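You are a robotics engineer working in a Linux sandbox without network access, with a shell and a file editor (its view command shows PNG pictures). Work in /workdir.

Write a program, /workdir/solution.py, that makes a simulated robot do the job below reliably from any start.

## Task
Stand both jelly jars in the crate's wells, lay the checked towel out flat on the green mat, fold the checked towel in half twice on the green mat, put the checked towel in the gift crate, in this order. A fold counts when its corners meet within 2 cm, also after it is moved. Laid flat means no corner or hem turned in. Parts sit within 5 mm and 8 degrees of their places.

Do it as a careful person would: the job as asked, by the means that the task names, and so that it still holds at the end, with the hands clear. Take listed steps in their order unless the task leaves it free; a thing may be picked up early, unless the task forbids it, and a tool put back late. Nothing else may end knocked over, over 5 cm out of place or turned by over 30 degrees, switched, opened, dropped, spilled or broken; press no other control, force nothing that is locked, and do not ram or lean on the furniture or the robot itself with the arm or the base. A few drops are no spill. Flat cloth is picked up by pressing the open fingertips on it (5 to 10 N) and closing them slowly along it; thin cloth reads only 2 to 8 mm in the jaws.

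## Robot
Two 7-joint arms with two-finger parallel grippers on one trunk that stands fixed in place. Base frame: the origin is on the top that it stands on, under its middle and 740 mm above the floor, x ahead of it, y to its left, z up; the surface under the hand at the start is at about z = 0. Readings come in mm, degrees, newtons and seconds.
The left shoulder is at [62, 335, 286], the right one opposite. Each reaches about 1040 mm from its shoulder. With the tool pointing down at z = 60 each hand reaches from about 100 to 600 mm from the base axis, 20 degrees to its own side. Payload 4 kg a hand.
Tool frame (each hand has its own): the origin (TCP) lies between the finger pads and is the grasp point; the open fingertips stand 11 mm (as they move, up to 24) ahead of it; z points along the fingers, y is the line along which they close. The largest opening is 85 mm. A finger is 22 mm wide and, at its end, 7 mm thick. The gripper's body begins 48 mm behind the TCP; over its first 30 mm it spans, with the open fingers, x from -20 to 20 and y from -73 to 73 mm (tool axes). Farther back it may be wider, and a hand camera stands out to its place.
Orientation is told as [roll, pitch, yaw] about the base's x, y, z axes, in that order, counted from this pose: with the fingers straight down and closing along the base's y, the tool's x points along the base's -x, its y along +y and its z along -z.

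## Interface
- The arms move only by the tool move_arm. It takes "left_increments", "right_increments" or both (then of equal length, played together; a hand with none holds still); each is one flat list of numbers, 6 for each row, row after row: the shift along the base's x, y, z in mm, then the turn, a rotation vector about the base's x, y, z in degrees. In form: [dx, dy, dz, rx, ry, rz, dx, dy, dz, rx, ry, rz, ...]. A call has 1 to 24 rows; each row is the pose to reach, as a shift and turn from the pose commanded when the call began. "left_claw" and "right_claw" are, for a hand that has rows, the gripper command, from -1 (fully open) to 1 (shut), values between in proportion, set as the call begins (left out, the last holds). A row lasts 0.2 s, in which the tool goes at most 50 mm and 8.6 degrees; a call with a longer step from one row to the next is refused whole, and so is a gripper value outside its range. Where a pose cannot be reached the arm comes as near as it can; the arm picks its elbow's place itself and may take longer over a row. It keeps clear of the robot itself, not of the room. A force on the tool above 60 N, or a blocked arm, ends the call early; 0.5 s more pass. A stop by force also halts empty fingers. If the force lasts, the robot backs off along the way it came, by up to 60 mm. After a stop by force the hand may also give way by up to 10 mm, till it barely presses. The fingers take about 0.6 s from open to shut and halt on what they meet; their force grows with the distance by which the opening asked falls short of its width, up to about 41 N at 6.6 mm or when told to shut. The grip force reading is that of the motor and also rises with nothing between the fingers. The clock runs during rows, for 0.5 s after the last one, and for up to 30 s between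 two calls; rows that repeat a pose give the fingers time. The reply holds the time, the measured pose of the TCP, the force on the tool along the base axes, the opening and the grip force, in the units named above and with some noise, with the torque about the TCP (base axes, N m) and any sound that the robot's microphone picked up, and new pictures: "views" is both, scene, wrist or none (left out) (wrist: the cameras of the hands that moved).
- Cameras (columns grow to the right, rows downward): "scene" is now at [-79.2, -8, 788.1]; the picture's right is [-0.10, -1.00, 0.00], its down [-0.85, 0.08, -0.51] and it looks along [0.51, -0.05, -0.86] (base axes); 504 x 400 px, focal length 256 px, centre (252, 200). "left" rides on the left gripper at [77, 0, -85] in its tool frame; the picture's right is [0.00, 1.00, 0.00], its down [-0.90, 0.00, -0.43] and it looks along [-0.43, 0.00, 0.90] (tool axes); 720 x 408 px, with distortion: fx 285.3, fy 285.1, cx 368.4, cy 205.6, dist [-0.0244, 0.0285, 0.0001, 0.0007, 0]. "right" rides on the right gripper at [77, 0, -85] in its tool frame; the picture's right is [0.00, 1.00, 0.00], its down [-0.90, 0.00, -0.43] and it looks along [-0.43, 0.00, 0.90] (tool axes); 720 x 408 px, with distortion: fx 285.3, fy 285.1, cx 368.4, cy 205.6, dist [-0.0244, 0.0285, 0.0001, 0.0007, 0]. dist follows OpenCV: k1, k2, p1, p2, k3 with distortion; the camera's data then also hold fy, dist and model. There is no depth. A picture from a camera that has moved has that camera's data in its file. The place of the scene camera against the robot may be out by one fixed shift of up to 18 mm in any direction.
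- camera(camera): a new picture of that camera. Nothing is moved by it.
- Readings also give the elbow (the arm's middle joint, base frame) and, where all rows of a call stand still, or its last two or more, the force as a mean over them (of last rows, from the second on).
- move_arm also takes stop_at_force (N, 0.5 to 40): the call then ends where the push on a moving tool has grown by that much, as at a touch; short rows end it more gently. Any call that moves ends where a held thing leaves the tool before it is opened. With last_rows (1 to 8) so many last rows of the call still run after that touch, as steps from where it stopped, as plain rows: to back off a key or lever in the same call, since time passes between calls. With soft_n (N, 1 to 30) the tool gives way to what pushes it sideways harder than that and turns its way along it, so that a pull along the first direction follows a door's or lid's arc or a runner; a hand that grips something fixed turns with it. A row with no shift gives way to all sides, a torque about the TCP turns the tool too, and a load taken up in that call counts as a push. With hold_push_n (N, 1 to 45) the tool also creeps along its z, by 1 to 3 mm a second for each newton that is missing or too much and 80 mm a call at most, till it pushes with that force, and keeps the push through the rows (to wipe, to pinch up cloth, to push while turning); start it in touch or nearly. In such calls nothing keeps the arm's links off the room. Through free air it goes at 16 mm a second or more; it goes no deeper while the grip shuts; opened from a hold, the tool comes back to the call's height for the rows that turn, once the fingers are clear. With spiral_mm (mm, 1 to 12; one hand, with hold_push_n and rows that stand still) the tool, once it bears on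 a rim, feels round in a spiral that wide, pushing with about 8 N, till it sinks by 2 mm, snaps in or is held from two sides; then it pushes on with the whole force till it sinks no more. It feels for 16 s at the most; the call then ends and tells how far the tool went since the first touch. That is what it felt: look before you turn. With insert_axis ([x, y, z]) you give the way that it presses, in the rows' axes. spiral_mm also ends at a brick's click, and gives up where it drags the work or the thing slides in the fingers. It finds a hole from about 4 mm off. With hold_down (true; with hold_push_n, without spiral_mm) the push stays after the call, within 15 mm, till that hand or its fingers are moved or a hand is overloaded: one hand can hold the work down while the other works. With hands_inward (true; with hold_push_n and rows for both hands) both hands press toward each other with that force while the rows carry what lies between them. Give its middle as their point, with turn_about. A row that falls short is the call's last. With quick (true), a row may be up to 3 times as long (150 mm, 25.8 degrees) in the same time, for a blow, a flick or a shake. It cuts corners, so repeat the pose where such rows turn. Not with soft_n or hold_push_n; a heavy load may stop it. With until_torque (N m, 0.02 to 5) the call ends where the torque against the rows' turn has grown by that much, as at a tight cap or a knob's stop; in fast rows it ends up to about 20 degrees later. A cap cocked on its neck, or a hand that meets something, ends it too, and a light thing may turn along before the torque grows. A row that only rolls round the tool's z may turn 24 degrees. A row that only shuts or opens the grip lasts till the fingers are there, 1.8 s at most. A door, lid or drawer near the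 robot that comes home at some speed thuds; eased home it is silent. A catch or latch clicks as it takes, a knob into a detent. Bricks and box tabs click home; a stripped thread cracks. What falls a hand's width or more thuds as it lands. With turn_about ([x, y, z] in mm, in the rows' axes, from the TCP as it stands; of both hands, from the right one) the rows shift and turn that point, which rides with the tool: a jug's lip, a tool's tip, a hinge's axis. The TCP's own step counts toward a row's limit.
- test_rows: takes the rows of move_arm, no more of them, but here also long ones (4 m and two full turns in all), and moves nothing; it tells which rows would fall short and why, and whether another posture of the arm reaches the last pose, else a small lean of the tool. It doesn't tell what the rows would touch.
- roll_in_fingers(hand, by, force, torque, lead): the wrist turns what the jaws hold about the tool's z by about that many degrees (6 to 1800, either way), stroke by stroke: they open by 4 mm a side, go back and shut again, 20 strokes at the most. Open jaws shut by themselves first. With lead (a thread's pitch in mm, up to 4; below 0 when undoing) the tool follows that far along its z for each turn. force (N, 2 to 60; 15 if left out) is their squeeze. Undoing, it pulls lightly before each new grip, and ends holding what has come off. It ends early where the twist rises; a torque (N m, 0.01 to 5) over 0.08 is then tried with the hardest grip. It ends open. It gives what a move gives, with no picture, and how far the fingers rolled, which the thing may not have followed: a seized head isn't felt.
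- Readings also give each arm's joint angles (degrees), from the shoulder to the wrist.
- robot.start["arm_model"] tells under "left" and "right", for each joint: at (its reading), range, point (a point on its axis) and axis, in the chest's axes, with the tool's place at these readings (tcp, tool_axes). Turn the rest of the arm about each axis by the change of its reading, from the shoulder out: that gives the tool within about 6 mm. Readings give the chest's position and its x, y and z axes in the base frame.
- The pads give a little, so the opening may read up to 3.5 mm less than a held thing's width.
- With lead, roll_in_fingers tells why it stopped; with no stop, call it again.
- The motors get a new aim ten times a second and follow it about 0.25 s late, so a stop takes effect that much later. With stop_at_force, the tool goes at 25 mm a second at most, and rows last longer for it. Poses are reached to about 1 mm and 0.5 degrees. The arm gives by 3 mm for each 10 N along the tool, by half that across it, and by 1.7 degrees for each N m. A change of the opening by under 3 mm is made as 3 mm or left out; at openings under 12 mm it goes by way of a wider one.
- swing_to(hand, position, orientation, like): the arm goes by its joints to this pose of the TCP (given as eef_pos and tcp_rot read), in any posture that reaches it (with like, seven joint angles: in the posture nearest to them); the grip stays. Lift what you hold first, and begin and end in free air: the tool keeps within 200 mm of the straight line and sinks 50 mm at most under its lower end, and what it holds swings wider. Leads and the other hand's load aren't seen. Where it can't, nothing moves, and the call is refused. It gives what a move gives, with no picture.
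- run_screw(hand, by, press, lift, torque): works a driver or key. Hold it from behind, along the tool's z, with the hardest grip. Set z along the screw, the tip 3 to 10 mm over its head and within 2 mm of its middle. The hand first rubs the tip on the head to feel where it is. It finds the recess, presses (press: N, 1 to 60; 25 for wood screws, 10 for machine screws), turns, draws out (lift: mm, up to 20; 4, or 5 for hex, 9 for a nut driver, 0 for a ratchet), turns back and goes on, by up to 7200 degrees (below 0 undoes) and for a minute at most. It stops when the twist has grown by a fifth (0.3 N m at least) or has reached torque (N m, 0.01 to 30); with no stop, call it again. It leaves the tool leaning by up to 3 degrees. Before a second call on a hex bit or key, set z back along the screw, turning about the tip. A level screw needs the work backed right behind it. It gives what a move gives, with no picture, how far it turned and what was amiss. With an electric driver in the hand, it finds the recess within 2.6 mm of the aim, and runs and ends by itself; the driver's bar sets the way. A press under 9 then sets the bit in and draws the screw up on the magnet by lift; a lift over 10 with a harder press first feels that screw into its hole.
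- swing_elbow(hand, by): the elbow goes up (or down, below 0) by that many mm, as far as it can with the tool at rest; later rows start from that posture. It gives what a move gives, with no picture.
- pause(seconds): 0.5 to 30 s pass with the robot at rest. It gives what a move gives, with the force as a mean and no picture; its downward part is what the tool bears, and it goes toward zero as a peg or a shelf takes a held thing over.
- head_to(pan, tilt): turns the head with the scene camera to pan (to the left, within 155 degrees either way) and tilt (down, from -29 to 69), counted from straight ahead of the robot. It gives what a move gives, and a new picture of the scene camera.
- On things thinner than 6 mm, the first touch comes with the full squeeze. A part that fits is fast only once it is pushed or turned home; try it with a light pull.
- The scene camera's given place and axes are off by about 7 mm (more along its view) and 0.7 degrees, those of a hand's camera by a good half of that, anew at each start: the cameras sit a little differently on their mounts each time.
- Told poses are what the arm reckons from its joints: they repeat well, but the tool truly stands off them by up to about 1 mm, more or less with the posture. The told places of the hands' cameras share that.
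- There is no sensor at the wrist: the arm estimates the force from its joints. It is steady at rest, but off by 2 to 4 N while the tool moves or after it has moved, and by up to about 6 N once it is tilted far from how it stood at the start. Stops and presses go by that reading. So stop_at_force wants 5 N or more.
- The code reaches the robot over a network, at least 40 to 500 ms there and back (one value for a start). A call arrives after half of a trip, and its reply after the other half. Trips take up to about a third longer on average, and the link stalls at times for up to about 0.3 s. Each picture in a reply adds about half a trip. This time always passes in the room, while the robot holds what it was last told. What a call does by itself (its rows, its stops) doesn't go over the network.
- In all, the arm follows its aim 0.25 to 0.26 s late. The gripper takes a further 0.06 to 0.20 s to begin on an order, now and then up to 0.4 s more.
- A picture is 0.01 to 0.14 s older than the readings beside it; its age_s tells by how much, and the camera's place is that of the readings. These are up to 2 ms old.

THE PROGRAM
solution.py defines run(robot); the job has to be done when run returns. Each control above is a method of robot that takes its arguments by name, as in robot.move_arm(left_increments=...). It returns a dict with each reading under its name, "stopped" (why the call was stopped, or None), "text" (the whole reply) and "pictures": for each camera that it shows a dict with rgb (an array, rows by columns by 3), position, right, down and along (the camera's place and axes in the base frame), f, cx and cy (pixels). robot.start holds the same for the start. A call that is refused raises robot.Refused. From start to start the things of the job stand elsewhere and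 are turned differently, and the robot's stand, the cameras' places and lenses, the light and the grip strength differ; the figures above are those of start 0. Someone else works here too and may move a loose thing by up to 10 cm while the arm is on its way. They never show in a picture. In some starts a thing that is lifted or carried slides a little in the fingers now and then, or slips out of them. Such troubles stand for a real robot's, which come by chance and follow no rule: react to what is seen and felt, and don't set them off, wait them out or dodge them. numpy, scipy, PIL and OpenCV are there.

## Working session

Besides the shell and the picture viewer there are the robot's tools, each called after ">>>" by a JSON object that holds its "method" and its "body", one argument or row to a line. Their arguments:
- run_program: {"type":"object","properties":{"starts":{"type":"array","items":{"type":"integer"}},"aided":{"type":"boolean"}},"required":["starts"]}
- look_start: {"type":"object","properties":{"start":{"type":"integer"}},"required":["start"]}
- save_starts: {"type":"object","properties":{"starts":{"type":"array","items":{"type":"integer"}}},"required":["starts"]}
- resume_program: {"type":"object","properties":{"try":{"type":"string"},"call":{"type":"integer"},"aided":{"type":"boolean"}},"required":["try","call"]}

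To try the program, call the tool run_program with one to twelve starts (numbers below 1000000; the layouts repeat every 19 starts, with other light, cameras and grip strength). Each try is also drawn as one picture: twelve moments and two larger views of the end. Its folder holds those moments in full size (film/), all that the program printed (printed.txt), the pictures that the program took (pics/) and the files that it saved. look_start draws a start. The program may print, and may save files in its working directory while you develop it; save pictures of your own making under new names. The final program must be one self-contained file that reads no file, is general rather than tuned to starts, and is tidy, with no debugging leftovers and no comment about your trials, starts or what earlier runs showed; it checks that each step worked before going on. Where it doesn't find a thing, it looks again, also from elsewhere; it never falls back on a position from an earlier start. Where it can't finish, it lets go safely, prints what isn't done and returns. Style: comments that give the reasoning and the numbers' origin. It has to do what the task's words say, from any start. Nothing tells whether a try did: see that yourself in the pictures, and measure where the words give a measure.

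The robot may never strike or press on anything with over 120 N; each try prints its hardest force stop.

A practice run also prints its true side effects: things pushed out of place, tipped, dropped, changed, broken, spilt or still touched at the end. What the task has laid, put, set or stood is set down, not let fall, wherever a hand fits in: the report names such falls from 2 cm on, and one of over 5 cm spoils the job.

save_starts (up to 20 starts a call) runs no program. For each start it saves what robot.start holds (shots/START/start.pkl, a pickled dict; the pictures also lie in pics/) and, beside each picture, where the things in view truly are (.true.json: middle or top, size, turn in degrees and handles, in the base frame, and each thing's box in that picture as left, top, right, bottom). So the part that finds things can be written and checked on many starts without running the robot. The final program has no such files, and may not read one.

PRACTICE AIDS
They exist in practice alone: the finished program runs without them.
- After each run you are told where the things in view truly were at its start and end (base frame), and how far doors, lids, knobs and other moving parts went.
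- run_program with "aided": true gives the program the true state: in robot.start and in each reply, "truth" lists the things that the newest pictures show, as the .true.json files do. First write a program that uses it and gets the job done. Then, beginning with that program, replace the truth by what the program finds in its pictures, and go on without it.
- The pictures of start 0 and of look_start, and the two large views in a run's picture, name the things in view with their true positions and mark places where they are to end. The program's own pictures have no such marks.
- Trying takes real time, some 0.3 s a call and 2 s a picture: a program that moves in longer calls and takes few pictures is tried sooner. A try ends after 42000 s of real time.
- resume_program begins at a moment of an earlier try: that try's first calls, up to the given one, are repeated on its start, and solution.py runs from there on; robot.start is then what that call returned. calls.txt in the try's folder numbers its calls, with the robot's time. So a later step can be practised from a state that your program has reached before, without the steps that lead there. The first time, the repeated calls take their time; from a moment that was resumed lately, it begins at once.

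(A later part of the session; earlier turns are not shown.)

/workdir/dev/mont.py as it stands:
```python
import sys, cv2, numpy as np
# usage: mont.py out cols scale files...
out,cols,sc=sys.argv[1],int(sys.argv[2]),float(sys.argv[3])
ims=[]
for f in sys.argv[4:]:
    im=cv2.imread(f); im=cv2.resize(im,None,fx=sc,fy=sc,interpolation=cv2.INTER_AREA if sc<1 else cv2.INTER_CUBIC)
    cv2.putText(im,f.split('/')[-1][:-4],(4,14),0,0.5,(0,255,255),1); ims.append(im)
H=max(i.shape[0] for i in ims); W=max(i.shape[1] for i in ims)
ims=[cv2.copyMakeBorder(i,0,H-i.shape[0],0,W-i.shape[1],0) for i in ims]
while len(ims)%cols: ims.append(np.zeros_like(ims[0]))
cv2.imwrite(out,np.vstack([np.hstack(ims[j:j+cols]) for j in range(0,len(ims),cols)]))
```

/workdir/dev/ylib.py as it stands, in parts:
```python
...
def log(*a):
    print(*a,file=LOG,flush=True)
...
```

```bash
cd /workdir; cat > dev/lg.py <<'E'
import sys,re
# compact log view: lg.py run pattern
for run in sys.argv[2:]:
    print('==',run)
    L=open(f'/workdir/runs/{run}/log.txt').read().split('\n')
    for l in L:
        if re.search(sys.argv[1],l):
            l=re.sub(r' wall \d+','',l); l=re.sub(r'outline.*','',l); l=re.sub(r'\s+',' ',l); l=re.sub(r'(\d)\.\d? ',r'\1 ',l); l=l.replace('[ ','[').replace(', ',',')
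            print(l[:260])
E
python3 dev/lg.py "." 005_start3; ls runs/005_start3 | head -80 | grep png | tr '\n' ' '
```

```text
== 005_start3
start 3 var 2
1 near t 4 l:[417 -12 250 120 -7 12.9] F[-0.2,-1.8,0.9] w85 r:[578 -331 250 -80 2 -14.8] F[-0.9,1.2,0.0] w85.2
2 u0over t 6 l:[479 -132 70 120 -7 13.3] F[0.7,-0.9,1.0] w43 r:[577 -292 70 -80 2 -14.6] F[0.5,0.3,1.1] w44.0
 towel [[678,-309,15],[581,-306,11],[468,-123,3],[620,-260,58]] 0 top 66 {} 
3 u0down t 8 l:[477 -132 11 120 -7 12.9] F[-0.6,-0.5,0.6] w43 r:[578 -293 12 -79 2 -14.7] F[-0.1,0.0,-0.6] w44.0
4 u0press t 10 l:[479 -135 2 120 -7 13 ] F[-0.1,-0.6,5.2] w44 r:[578 -290 1 -79 2 -14.7] F[-0.7,0.1,0.3] w44.0
5 u0shut t 12 l:[479 -137 3 120 -7 12.9] F[-1.3,-1.7,7.5] w1 r:[578 -289 1 -79 2 -14.9] F[-1.1,-0.1,7.0] w1.9
 towel [[671,-316,10],[580,-297,2],[470,-121,3],[611,-281,43]] 0.19 top 65 {} 
6 lift t 14 l:[504 -23 345 90 0 10.1] F[-0.6,-2.4,0.6] w1 r:[503 -354 346 -89 0 -29.9] F[-1.0,1.7,-0.1] w1.9
 towel [[483,-379,102],[504,-362,344],[505,-5,347],[531,-169,153]] 0.18 top 371 {} 
7 stretch t 17 stopped in row 6 (right hand): the force on the tool changed by as much as was asked; the l:[505 14 348 90 0 10.2] F[0.7,-3.4,1.0] w1 r:[505 -396 348 -90 0 -30.1] F[-1.4,3.4,0.6] w1.9
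 towel [[492,-374,87],[505,-403,347],[505,33,350],[509,-143,190]] 0.15 top 365 {} 
8 shake t 20 l:[505 13 349 90 -0 9.8] F[-0.5,-3.6,0.8] w1 r:[504 -392 348 -90 -0 -30 ] F[0.1,1.1,0.1] w1.9
 towel [[495,-376,86],[505,-400,347],[505,31,351],[513,-141,179]] 0.15 top 366 {} 
9 lay t 24 l:[179 12 13 90 0 10.2] F[-0.8,-2.5,-0.5] w1 r:[179 -392 14 -89 12 -32.9] F[0.7,2.7,0.3] w1.9
 towel [[441,-400,3],[180,-400,13],[180,31,15],[360,-156,4]] 0.68 top 41 {} 
10 open t 27 l:[180 12 13 90 0 10.1] F[0.2,-1.7,-0.7] w49 r:[179 -392 14 -89 12 -32.9] F[0.2,1.4,0.9] w50.5
 towel [[441,-399,3],[159,-398,5],[159,19,4],[361,-156,4]] 0.76 top 35 {} 
11 flat0 t 31 l:[404 108 260 60 0 0.1] F[-0.3,-2.6,0.9] w59 r:[384 -239 338 -0 22 -0.1] F[1.4,-0.1,-0.6] w60.5
 towel [[441,-399,3],[159,-398,5],[159,19,4],[361,-156,4]] 0.76 top 35 {} 
12 near t 36 l:[188 4 199 89 -0 -0.3] F[2.3,-1.5,1.8] w59 r:[187 -381 200 -89 0 -36.2] F[-0.2,0.8,0.8] w60.5
13 u1over t 38 l:[186 3 70 90 0 -0.1] F[0.7,-1.5,1.1] w39 r:[186 -383 69 -90 -0 -36.2] F[0.0,0.9,0.1] w40.3
 towel [[441,-399,3],[159,-398,5],[159,19,4],[361,-156,4]] 0.76 top 35 {} 
14 u1down t 40 l:[186 3 9 90 0 -0.1] F[1.0,-1.4,-0.4] w39 r:[186 -381 15 -90 0 -35.7] F[-0.6,-0.3,1.0] w40.3
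15 u1press t 41 l:[186 3 -0 90 0 -0.1] F[1.9,-0.6,7.4] w40 r:[187 -376 9 -90 0 -35.7] F[-1.6,-0.1,1.3] w40.3
16 u1shut t 44 l:[185 3 5 89 0 0.1] F[-1.5,0.0,7.1] w2 r:[187 -375 8 -90 0 -35.6] F[-2.6,-1.5,5.5] w1.6
 towel [[441,-399,3],[172,-387,3],[180,13,3],[361,-156,5]] 0.75 top 33 {} 
17 lift t 48 l:[505 -25 346 90 -0 10 ] F[1.3,-2.0,-0.4] w1 r:[504 -354 348 -90 -0 -30 ] F[-1.4,1.9,0.0] w1.6
 towel [[532,-405,93],[489,-362,335],[499,-24,326],[525,-147,141]] 0.23 top 357 {} 
18 stretch t 51 stopped in row 7 (right hand): the force on the tool changed by as much as was asked; the l:[504 17 349 89 -0 10.6] F[1.8,-4.2,-0.2] w1 r:[504 -398 350 -89 -0 -30.5] F[-0.6,2.4,0.2] w1.6
 towel [[511,-412,98],[489,-406,338],[489,-14,331],[593,-23,128]] 0.16 top 363 {} 
19 shake t 54 l:[506 17 349 90 0 9.4] F[-0.2,-1.5,0.9] w1 r:[505 -395 349 -90 0 -29.6] F[-0.5,2.5,0.1] w1.6
 towel [[505,-412,96],[489,-403,338],[487,-14,333],[563,-9,117]] 0.14 top 364 {} 
20 lay t 58 l:[179 16 14 90 -0 9.9] F[0.8,-3.0,0.0] w1 r:[178 -395 13 -90 11 -33 ] F[1.6,3.2,-0.1] w1.6
 towel [[438,-412,3],[161,-403,5],[159,-11,20],[426,23,3]] 0.91 top 36 {} 
21 open t 60 l:[180 16 14 90 0 9.9] F[0.9,-2.4,0.6] w49 r:[179 -395 14 -90 11 -32.9] F[1.6,1.8,-0.1] w50.5
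 towel [[438,-412,3],[148,-409,3],[153,-35,20],[426,23,3]] 0.92 top 31 {} 
22 flat1 t 64 l:[404 109 259 59 0 0 ] F[0.6,-2.6,0.1] w60 r:[384 -239 337 -0 22 -0.1] F[0.2,1.0,-0.3] w60.1
 towel [[438,-412,3],[148,-409,3],[155,-36,20],[426,23,3]] 0.92 top 30 {} 
23 near t 67 l:[182 -53 200 88 -0 -0.1] F[0.5,-1.6,1.0] w60 r:[176 -394 199 -90 -0 -35.2] F[-0.8,-0.1,1.7] w60.5
24 u2over t 69 l:[182 -52 70 89 -0 0.1] F[1.5,-3.2,0.2] w40 r:[176 -393 70 -90 -0 -35 ] F[-0.9,1.5,2.0] w40.3
 towel [[438,-412,3],[148,-409,3],[155,-36,20],[426,23,3]] 0.92 top 30 {} 
25 u2down t 70 l:[183 -52 8 88 0 0.2] F[0.1,-1.9,1.7] w40 r:[176 -393 15 -91 -0 -35 ] F[-1.6,0.2,1.5] w40.3
26 u2press t 72 l:[183 -52 2 88 0 0.2] F[0.3,-2.3,1.0] w40 r:[176 -389 10 -91 -1 -34.8] F[-1.3,-0.3,1.0] w40.3
27 u2shut t 74 l:[182 -55 5 88 0 0.5] F[0.6,-4.1,6.9] w2 r:[176 -389 9 -91 -1 -34.7] F[-2.1,-2.4,6.5] w1.6
 towel [[436,-406,3],[158,-403,3],[172,-39,4],[410,24,3]] 0.89 top 36 {} 
28 lift t 77 l:[505 -22 347 89 0 9.4] F[0.3,-1.6,0.0] w2 r:[505 -353 348 -91 0 -30.1] F[-1.6,1.5,1.1] w1.6
 towel [[524,-370,97],[488,-364,336],[490,-5,350],[544,-9,107]] 0.16 top 372 {} 
29 stretch t 79 stopped in row 2 (left hand): the force on the tool changed by as much as was asked; the c l:[504 -16 348 88 0 9.6] F[1.4,-4.1,-0.2] w2 r:[505 -361 349 -90 0 -30.6] F[0.1,3.0,0.3] w1.6
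 towel [[503,-373,97],[488,-370,336],[488,2,351],[535,11,107]] 0.14 top 370 {} 
30 shake t 81 l:[505 -19 349 88 -0 10.1] F[2.0,-2.4,0.1] w2 r:[505 -359 349 -91 0 -29.5] F[-0.6,1.9,0.0] w1.6
 towel [[522,-374,99],[488,-369,337],[489,0,352],[537,8,109]] 0.14 top 372 {} 
31 lay t 85 l:[180 -20 14 89 -0 10 ] F[0.9,-2.4,0.8] w2 r:[178 -359 14 -91 11 -33 ] F[1.1,2.9,0.2] w1.6
 towel [[439,-374,3],[159,-370,5],[170,-6,12],[423,27,3]] 0.87 top 37 {} 
32 open t 87 l:[180 -20 13 89 0 9.9] F[-0.2,-1.2,1.1] w49 r:[179 -359 14 -90 11 -33 ] F[0.7,1.3,0.5] w49.9
 towel [[439,-374,3],[149,-379,3],[167,-7,9],[423,27,3]] 0.89 top 35 {} 
33 flat2 t 92 l:[405 109 259 59 -0 0.1] F[-0.5,-1.8,-0.7] w60 r:[384 -240 338 -0 21 -0.2] F[1.4,1.1,-0.1] w60.1
 towel [[439,-374,3],[149,-379,3],[167,-7,9],[423,27,3]] 0.89 top 35 {} 
film.png p002_u0over_left.png p002_u0over_right.png p005_u0shut_left.png p005_u0shut_right.png p006_lift_scene.png p007_stretch_scene.png p008_shake_scene.png p009_lay_left.png p009_lay_right.png p009_lay_scene.png p010_open_left.png p010_open_right.png p011_flat0_left.png p011_flat0_right.png p011_flat0_scene.png p013_u1over_left.png p013_u1over_right.png p016_u1shut_left.png p016_u1shut_right.png p017_lift_scene.png p018_stretch_scene.png p019_shake_scene.png p020_lay_left.png p020_lay_right.png p020_lay_scene.png p021_open_left.png p021_open_right.png p022_flat1_left.png p022_flat1_right.png p022_flat1_scene.png p024_u2over_left.png p024_u2over_right.png p027_u2shut_left.png p027_u2shut_right.png p028_lift_scene.png p029_stretch_scene.png p030_shake_scene.png p031_lay_left.png 
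```

```bash
cd /workdir; P=runs/005_start3; python3 dev/mont.py view/a.png 3 0.72 $P/p008_shake_scene.png $P/p009_lay_left.png $P/p011_flat0_right.png $P/p013_u1over_left.png $P/p016_u1shut_left.png $P/p016_u1shut_right.png $P/p020_lay_left.png $P/p021_open_left.png $P/p022_flat1_right.png $P/p020_lay_right.png $P/p021_open_right.png $P/p033_flat2_right.png; for s in 0 1 9 14 5 10 15 4 7 11 6; do python3 dev/lg.py "shut|SHORT|lift" 005_start$s | cut -c1-150; done
```

```text
== 005_start0
5 u0shut t 11 l:[500 -223 2 120 -7 13.3] F[-2.4,4.2,5.8] w0 r:[590 -382 2 -79 2 -14.8] F[0.1,-0.4,6.7] w0.0
6 lift t 14 l:[505 -25 343 89 -0 9.9] F[-1.9,1.7,0.0] w0 r:[504 -354 347 -90 -0 -29.9] F[-0.9,0.1,0.8] w0.0
 SHORT left [0 -0 -6 -0 -0 -0.1] head pan,tilt: [-5.7,59.0]
 SHORT left [-3 16 -1 -1 0 0.1] head pan,tilt: [-5.7,59.0]
 SHORT left [1 6 -4 -0 -0 1.4] head pan,tilt: [-5.7,59.0]
 SHORT right [2 -9 1 -0 0 -2 ] head pan,tilt: [-5.7,59.0]
 SHORT right [3 -17 1 -1 -0 -3.1] head pan,tilt: [-5.7,59.0]
16 u1shut t 44 stopped in row 3 (left hand): the arm was blocked (hand on the other arm); the commanded p l:[501 -210 4 110 2 2.4] F[-0.2,1.1,3.3] w2 
17 lift t 47 l:[503 -22 344 110 0 9.5] F[-0.4,2.9,-1.1] w2 r:[503 -359 348 -70 -0 -27.1] F[-1.4,-0.7,-1.6] w0.0
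 SHORT left [-1 3 -5 0 0 -0.5] stops so far: 1
28 u2shut t 78 l:[182 44 2 0 -0 0.6] F[-2.1,0.3,7.0] w0 r:[445 47 3 -179 -0 -0 ] F[-2.4,-2.2,6.9] w3.9
29 lift t 82 l:[504 -24 347 0 0 9.6] F[-0.8,1.2,0.2] w0 r:[504 -354 346 -179 -0 -29.7] F[-2.0,0.3,2.4] w3.5
== 005_start1
5 u0shut t 13 l:[532 -205 1 120 -7 13.3] F[-0.2,1.2,7.8] w2 r:[630 -329 2 -80 2 -14.9] F[-0.1,-0.1,6.9] w1.9
6 lift t 17 l:[505 -23 341 89 -0 9.7] F[-1.7,0.4,-0.4] w1 r:[504 -354 346 -89 0 -30.1] F[1.0,0.9,0.4] w1.9
 SHORT left [0 1 -8 -0 -0 -0.3] head pan,tilt: [-3.5,53.5]
16 u1shut t 46 l:[197 -15 2 87 0 -0.1] F[-0.1,0.0,6.2] w7 r:[183 -375 8 -92 -1 -36.5] F[-3.0,0.0,2.5] w0.0
17 lift t 51 l:[504 -25 347 87 0 10.3] F[1.6,0.7,-0.6] w3 r:[504 -355 349 -92 -0 -30.1] F[0.2,0.0,0.4] w0.0
27 u2shut t 86 l:[211 86 3 173 -0 0.1] F[-0.3,2.4,5.4] w6 r:[487 49 3 -8 -0 -0.4] F[1.5,1.8,7.6] w4.1
28 lift t 91 l:[504 -25 348 170 0 10.2] F[0.6,-0.4,-3.6] w6 r:[504 -356 346 -8 0 -29.6] F[-1.5,0.5,0.4] w2.4
== 005_start9
5 u0shut t 13 l:[454 -185 3 119 -7 13 ] F[-1.8,1.9,6.2] w0 r:[544 -384 3 -80 2 -14.7] F[-2.7,-1.0,6.7] w2.0
6 lift t 17 l:[504 -25 345 90 -0 10.3] F[-0.2,-1.1,1.4] w0 r:[504 -354 346 -89 0 -30.2] F[-0.7,-1.5,1.1] w2.0
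 SHORT left [-1 6 0 -1 0 -0.1] head pan,tilt: [-1.5,64.9]
16 u1shut t 54 l:[457 -390 6 145 -18 13.1] F[-1.1,-0.3,7.3] w7 r:[180 -430 7 -124 -21 -31.8] F[-1.0,-3.0,5.3] w0.0
17 lift t 59 l:[503 -23 342 145 0 9.4] F[1.1,-0.6,0.3] w3 r:[505 -353 348 -124 -0 -30.1] F[-1.5,-1.0,1.0] w0.0
 SHORT left [-1 1 -7 -0 0 -0.6] head pan,tilt: [-1.5,64.9]
27 u2shut t 92 l:[261 86 8 151 2 3 ] F[-1.5,3.4,7.3] w14 r:[354 -15 21 -121 7 9.3] F[-1.7,-0.1,-1.0] w0.0
28 lift t 94 stopped in row 3 (left hand): the held thing left the tool; the commanded pose is now the l:[266 89 37 153 3 5.5] F[-0.1,0.1,-1.5] w7 r:[
== 005_start14
5 u0shut t 13 l:[485 -239 1 120 -7 13.4] F[0.5,0.1,7.1] w0 r:[603 -391 1 -80 2 -14.1] F[1.1,-2.1,5.8] w2.3
6 lift t 17 l:[453 -74 342 89 0 9.4] F[0.1,-0.2,0.6] w0 r:[454 -404 345 -89 0 -30.4] F[3.4,-0.5,-0.7] w2.3
 SHORT left [-1 0 -7 -0 0 -0.6] head pan,tilt: [-8.2,61.7]
 SHORT left [-10 96 10 1 -5 -6.3] head pan,tilt: [-8.2,61.7]
 SHORT right [32 30 21 6 0 2 ] head pan,tilt: [-8.2,61.7]
 SHORT left [-10 85 121 1 -5 -5.4] head pan,tilt: [-8.2,61.7]
 SHORT right [24 22 113 4 0 1.6] head pan,tilt: [-8.2,61.7]
 SHORT left [-9 72 147 1 -4 -4.2] head pan,tilt: [-8.2,61.7]
 SHORT right [16 15 113 3 0 1.1] head pan,tilt: [-8.2,61.7]
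16 u1shut t 49 l:[385 -398 143 51 24 30.5] F[0.4,0.8,-0.4] w0 r:[134 -466 113 -36 16 -12.1] F[1.0,-1.6,0.7] w0.0
17 lift t 51 l:[386 -401 141 51 24 30.9] F[0.5,0.0,-0.2] w0 r:[128 -474 116 -38 16 -12.7] F[2.7,0.8,-2.2] w0.0
 SHORT left [-68 -326 -208 1 24 20.9] head pan,tilt: [-8.2,61.7]
 SHORT right [-326 -69 -233 1 16 17.3] head pan,tilt: [-8.2,61.7]
 SHORT left [-10 100 11 2 -5 -6.3] head pan,tilt: [-8.2,61.7]
 SHORT right [33 29 21 6 1 2.5] head pan,tilt: [-8.2,61.7]
 SHORT left [-9 89 122 2 -5 -5.3] head pan,tilt: [-8.2,61.7]
 SHORT right [25 22 113 4 0 1.5] head pan,tilt: [-8.2,61.7]
 SHORT left [-9 75 146 1 -4 -3.9] head pan,tilt: [-8.2,61.7]
 SHORT right [17 15 113 3 0 1.1] head pan,tilt: [-8.2,61.7]
28 u2shut t 100 l:[385 -394 145 51 24 30.3] F[1.1,0.0,-0.8] w0 r:[131 -462 117 -37 17 -13.3] F[3.0,-1.0,1.4] w0.0
29 lift t 102 l:[386 -397 142 51 24 30.5] F[1.7,0.3,-0.3] w0 r:[123 -470 118 -39 16 -13.7] F[2.3,-0.4,-0.1] w0.0
 SHORT left [-68 -322 -207 1 24 20.5] head pan,tilt: [-8.2,61.7]
 SHORT right [-331 -65 -231 1 16 16.3] head pan,tilt: [-8.2,61.7]
== 005_start5
5 u0shut t 12 l:[476 -247 2 120 -7 12.8] F[-4.2,3.3,7.4] w2 r:[567 -409 2 -80 2 -14.7] F[-1.7,-0.4,7.0] w1.5
6 lift t 15 l:[505 -23 343 90 0 10 ] F[0.0,-0.2,-0.9] w2 r:[503 -353 347 -89 0 -30.4] F[-0.5,0.5,-1.1] w1.5
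 SHORT left [0 2 -6 0 0 0 ] head pan,tilt: [3.0,63.3]
16 u1shut t 41 l:[191 3 1 88 0 0.6] F[-1.9,-1.2,7.4] w2 r:[179 -378 7 -91 -1 -36.1] F[-1.5,0.4,8.2] w2.8
17 lift t 45 l:[503 -23 347 88 -0 9.5] F[-0.5,0.5,0.1] w2 r:[505 -354 347 -91 -0 -30.1] F[-2.7,-0.6,0.3] w2.5
27 u2shut t 74 l:[201 -6 2 86 0 0.2] F[0.5,1.2,6.7] w3 r:[170 -380 11 -94 -2 -37.4] F[0.6,-2.4,7.7] w2.5
28 lift t 79 l:[502 -25 346 85 -0 9.6] F[-1.5,1.0,-0.6] w2 r:[504 -354 348 -94 -0 -30.2] F[-0.6,-1.4,-0.3] w2.5
== 005_start10
5 u0shut t 11 l:[508 -288 2 119 -7 13.4] F[-0.7,1.8,6.7] w0 r:[624 -458 1 -80 2 -14.6] F[-0.5,-1.0,6.8] w2.4
6 lift t 15 l:[505 -124 345 90 -0 9.7] F[-2.0,0.0,1.8] w0 r:[503 -454 346 -90 0 -30.3] F[-1.5,-1.0,1.0] w2.4
 SHORT left [-23 168 21 17 12 2.8] head pan,tilt: [-14.8,59.3]
 SHORT right [76 62 47 58 0 -1.2] head pan,tilt: [-14.8,59.3]
 SHORT left [-22 162 144 16 11 3 ] head pan,tilt: [-14.8,59.3]
 SHORT right [67 54 155 51 0 -1.1] head pan,tilt: [-14.8,59.3]
 SHORT left [-22 157 190 16 11 3.3] head pan,tilt: [-14.8,59.3]
 SHORT right [58 47 185 45 0 -1.1] head pan,tilt: [-14.8,59.3]
16 u1shut t 40 l:[453 -299 188 27 -24 -4.1] F[0.6,-0.6,-0.2] w0 r:[220 -472 191 -123 20 3 ] F[0.0,-0.8,0.7] w0.0
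17 lift t 42 l:[454 -307 184 26 -25 -4.1] F[1.4,1.4,0.6] w0 r:[212 -479 180 -130 20 3.3] F[1.3,-0.1,2.0] w0.0
 SHORT left [-50 -182 -165 15 -25 -14.1] head pan,tilt: [-14.8,59.3]
 SHORT right [-292 -24 -169 38 20 33.3] head pan,tilt: [-14.8,59.3]
 SHORT left [-23 172 22 17 12 2.7] head pan,tilt: [-14.8,59.3]
 SHORT right [75 63 48 58 1 -1.3] head pan,tilt: [-14.8,59.3]
 SHORT left [-22 167 145 16 11 2.9] head pan,tilt: [-14.8,59.3]
 SHORT right [65 55 155 50 0 -1.2] head pan,tilt: [-14.8,59.3]
 SHORT left [-22 161 191 16 11 3.1] head pan,tilt: [-14.8,59.3]
 SHORT right [58 49 185 44 0 -1 ] head pan,tilt: [-14.8,59.3]
29 u2shut t 81 l:[451 -296 192 28 -23 -4.1] F[-1.4,0.0,1.8] w0 r:[223 -474 191 -123 20 3.1] F[0.1,-0.6,1.6] w0.0
30 lift t 83 l:[452 -303 187 26 -23 -3.9] F[1.9,1.5,1.2] w0 r:[213 -482 179 -131 19 3.2] F[0.8,0.6,0.9] w0.0
 SHORT left [-52 -178 -162 15 -23 -13.9] head pan,tilt: [-14.8,59.3]
 SHORT right [-291 -27 -170 37 19 33.2] head pan,tilt: [-14.8,59.3]
== 005_start15
5 u0shut t 14 l:[438 -161 2 119 -7 13.5] F[-2.1,-1.9,7.8] w2 r:[589 -270 0 -80 2 -14.7] F[-2.8,-1.0,7.3] w0.0
6 lift t 17 l:[507 -22 345 90 -0 9.4] F[-0.9,-1.2,-0.7] w2 r:[505 -353 345 -89 0 -30.1] F[-2.7,0.2,0.2] w0.0
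17 u1shut t 46 stopped in row 1 (left hand): the force on the tool passed its limit at 60 N (the readings l:[173 54 3 0 0 -0.3] F[-0.7,1.4,2.6] w20 r:
18 lift t 50 l:[504 -25 349 0 0 10 ] F[-0.6,0.5,-0.7] w20 r:[505 -356 348 -179 -0 -28.9] F[-1.1,-1.2,-5.2] w8.4
 SHORT left [-0 6 -15 2 0 -0.1] stops so far: 2,the hardest at 60 N
 SHORT right [1 -16 5 0 0 -5.5] stops so far: 2,the hardest at 60 N
 SHORT left [11 29 8 2 -3 -2.5] stops so far: 3,the hardest at 60 N
 SHORT right [13 -1 19 0 0 -5.1] stops so far: 3,the hardest at 60 N
29 u2shut t 83 l:[413 -413 22 157 -32 15.2] F[-5.6,21.6,-0.3] w35 r:[443 -441 27 -21 1 -3 ] F[6.4,-22.8,7.0] w7.3
30 lift t 86 stopped in row 10 (left hand): the held thing left the tool; the commanded pose is now the l:[467 -204 254 156 -12 9 ] F[-0.3,-0.4,1.9] w
== 005_start4
5 u0shut t 10 l:[600 -230 4 119 -7 13.4] F[-2.1,2.1,7.0] w2 r:[638 -417 0 -79 2 -14.8] F[-1.9,-1.3,8.4] w2.3
6 lift t 13 l:[503 -74 345 90 0 9.6] F[-0.1,0.2,3.0] w2 r:[504 -403 347 -90 -0 -29.7] F[0.3,-0.4,-0.4] w2.3
16 u1shut t 39 l:[266 -60 1 76 0 0.1] F[-0.7,-0.1,7.4] w0 r:[174 -434 10 -103 -6 -27.9] F[-2.1,3.0,9.7] w2.0
17 lift t 43 l:[504 -73 347 76 0 9.9] F[1.7,1.1,1.5] w0 r:[506 -407 347 -103 -0 -29.7] F[1.0,-0.1,-1.1] w2.0
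 SHORT left [-9 147 20 13 9 2.9] head pan,tilt: [-10.9,62.0]
 SHORT right [50 53 35 43 1 -1 ] head pan,tilt: [-10.9,62.0]
 SHORT left [-8 147 135 13 7 1.2] head pan,tilt: [-10.9,62.0]
 SHORT right [44 45 139 37 -0 -1.4] head pan,tilt: [-10.9,62.0]
 SHORT left [-9 143 163 12 7 0.2] head pan,tilt: [-10.9,62.0]
 SHORT right [38 39 168 31 -0 -1.4] head pan,tilt: [-10.9,62.0]
27 u2shut t 71 l:[437 -306 171 24 -23 -3.9] F[-2.5,1.5,1.4] w0 r:[225 -458 177 -137 19 3.1] F[0.5,-0.7,1.3] w0.0
28 lift t 73 l:[436 -317 166 22 -24 -4 ] F[1.6,1.7,2.6] w0 r:[217 -466 166 -143 19 3 ] F[0.4,0.5,0.8] w0.0
 SHORT left [-69 -242 -183 11 -24 -14 ] head pan,tilt: [-10.9,62.0]
 SHORT right [-287 -61 -183 25 19 33 ] head pan,tilt: [-10.9,62.0]
== 005_start7
5 u0shut t 10 l:[536 -260 3 119 -7 13.7] F[0.8,1.5,6.5] w1 r:[633 -398 4 -79 2 -15.2] F[-1.1,-0.8,7.4] w2.4
6 lift t 13 l:[503 -73 343 89 -0 9.3] F[0.3,-0.2,-0.1] w1 r:[503 -404 347 -89 0 -30 ] F[2.1,2.4,1.4] w2.4
 SHORT left [-1 2 -6 -0 -0 -0.7] head pan,tilt: [-10.8,56.2]
16 u1shut t 42 l:[270 -80 0 22 0 -0.1] F[-1.5,1.2,5.9] w4 r:[142 -383 8 -67 12 -31.3] F[2.7,-0.6,7.4] w3.1
17 lift t 46 l:[504 -75 346 22 0 10.1] F[-0.3,0.1,0.7] w1 r:[504 -404 348 -67 0 -29.9] F[0.1,2.6,0.6] w2.9
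27 u2shut t 74 l:[351 -148 0 7 0 0 ] F[-2.4,2.6,7.2] w1 r:[171 -380 7 -82 4 -33.5] F[2.4,-1.9,6.8] w4.8
28 lift t 77 l:[504 -74 346 7 -0 10.1] F[-0.7,-0.5,0.5] w1 r:[505 -403 348 -82 0 -30.4] F[0.1,1.7,1.1] w3.1
== 005_start11
5 u0shut t 15 l:[413 -274 3 120 -7 13.3] F[0.3,2.8,5.9] w2 r:[565 -356 0 -80 2 -14.7] F[-2.5,-1.5,8.1] w2.9
6 lift t 18 l:[451 -74 345 89 0 9.8] F[-1.9,-0.5,0.7] w2 r:[455 -404 346 -89 0 -30.2] F[0.9,0.3,-3.0] w2.9
 SHORT left [-3 0 -5 -0 0 -0.2] head pan,tilt: [-14.6,61.3]
 SHORT left [42 20 10 -13 -0 -0.2] head pan,tilt: [-14.6,61.3]
 SHORT right [53 28 32 32 13 6.9] head pan,tilt: [-14.6,61.3]
 SHORT left [33 17 113 -11 -0 -0.2] head pan,tilt: [-14.6,61.3]
 SHORT right [53 28 162 32 13 6.8] head pan,tilt: [-14.6,61.3]
 SHORT left [29 14 149 -9 -0 -0.2] head pan,tilt: [-14.6,61.3]
 SHORT right [47 25 191 28 11 6.2] head pan,tilt: [-14.6,61.3]
16 u1shut t 45 l:[161 -39 135 122 -0 -0.2] F[-1.0,0.6,-0.2] w0 r:[166 -375 187 -109 -22 -23.7] F[-0.6,1.0,-2.7] w0.0
17 lift t 46 l:[155 -42 132 124 -0 -0.2] F[-0.5,1.2,-0.9] w0 r:[160 -378 179 -112 -23 -24.5] F[-0.6,-0.5,-2.5] w0.0
 SHORT left [-299 32 -217 -7 -0 -10.2] head pan,tilt: [-14.6,61.3]
 SHORT right [-294 26 -170 25 -23 5.5] head pan,tilt: [-14.6,61.3]
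 SHORT left [42 21 10 -13 0 -0.1] head pan,tilt: [-14.6,61.3]
 SHORT right [45 24 28 28 11 5.9] head pan,tilt: [-14.6,61.3]
 SHORT left [34 17 112 -10 0 -0 ] head pan,tilt: [-14.6,61.3]
 SHORT right [45 23 159 28 11 5.8] head pan,tilt: [-14.6,61.3]
 SHORT left [29 14 149 -9 0 0.1] head pan,tilt: [-14.6,61.3]
 SHORT right [44 23 207 27 11 6.2] head pan,tilt: [-14.6,61.3]
28 u2shut t 85 l:[161 -39 145 122 0 0.1] F[-1.4,0.3,1.5] w0 r:[164 -377 205 -110 -22 -23.7] F[-0.7,0.5,-1.6] w0.0
29 lift t 87 l:[149 -45 134 125 0 -0 ] F[-0.7,0.9,0.6] w0 r:[155 -382 190 -115 -24 -25.3] F[0.6,1.0,-2.2] w0.0
 SHORT left [-305 29 -215 -5 0 -10 ] head pan,tilt: [-14.6,61.3]
 SHORT right [-300 22 -159 23 -24 4.7] head pan,tilt: [-14.6,61.3]
== 005_start6
5 u0shut t 11 l:[479 -197 5 120 -7 13.5] F[0.5,-0.4,6.8] w3 r:[510 -351 3 -79 2 -14.7] F[2.7,1.5,8.1] w1.1
6 lift t 14 l:[504 -22 344 90 -0 9.5] F[-0.2,-0.9,1.3] w2 r:[502 -354 346 -90 0 -30 ] F[0.2,1.5,-1.1] w0.9
 SHORT left [-0 2 -5 0 -0 -0.5] head pan,tilt: [-8.5,60.5]
16 u1shut t 35 l:[203 32 1 107 0 0.2] F[-0.7,0.6,5.5] w0 r:[313 -313 3 -72 2 -8.3] F[-1.2,0.9,6.9] w0.0
17 lift t 39 l:[504 -25 347 107 0 9.9] F[0.0,1.4,-0.7] w0 r:[505 -355 347 -72 -0 -29.8] F[-0.2,0.1,-0.5] w0.0
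27 u2shut t 68 l:[218 37 1 104 -0 0.2] F[-1.2,-0.9,7.0] w0 r:[313 -313 2 -74 2 -8.7] F[-1.4,-2.8,8.2] w4.4
28 lift t 71 l:[505 -22 347 105 0 9.8] F[0.4,0.9,-0.3] w0 r:[505 -355 347 -74 -0 -29.8] F[0.3,0.4,-0.2] w2.9
```

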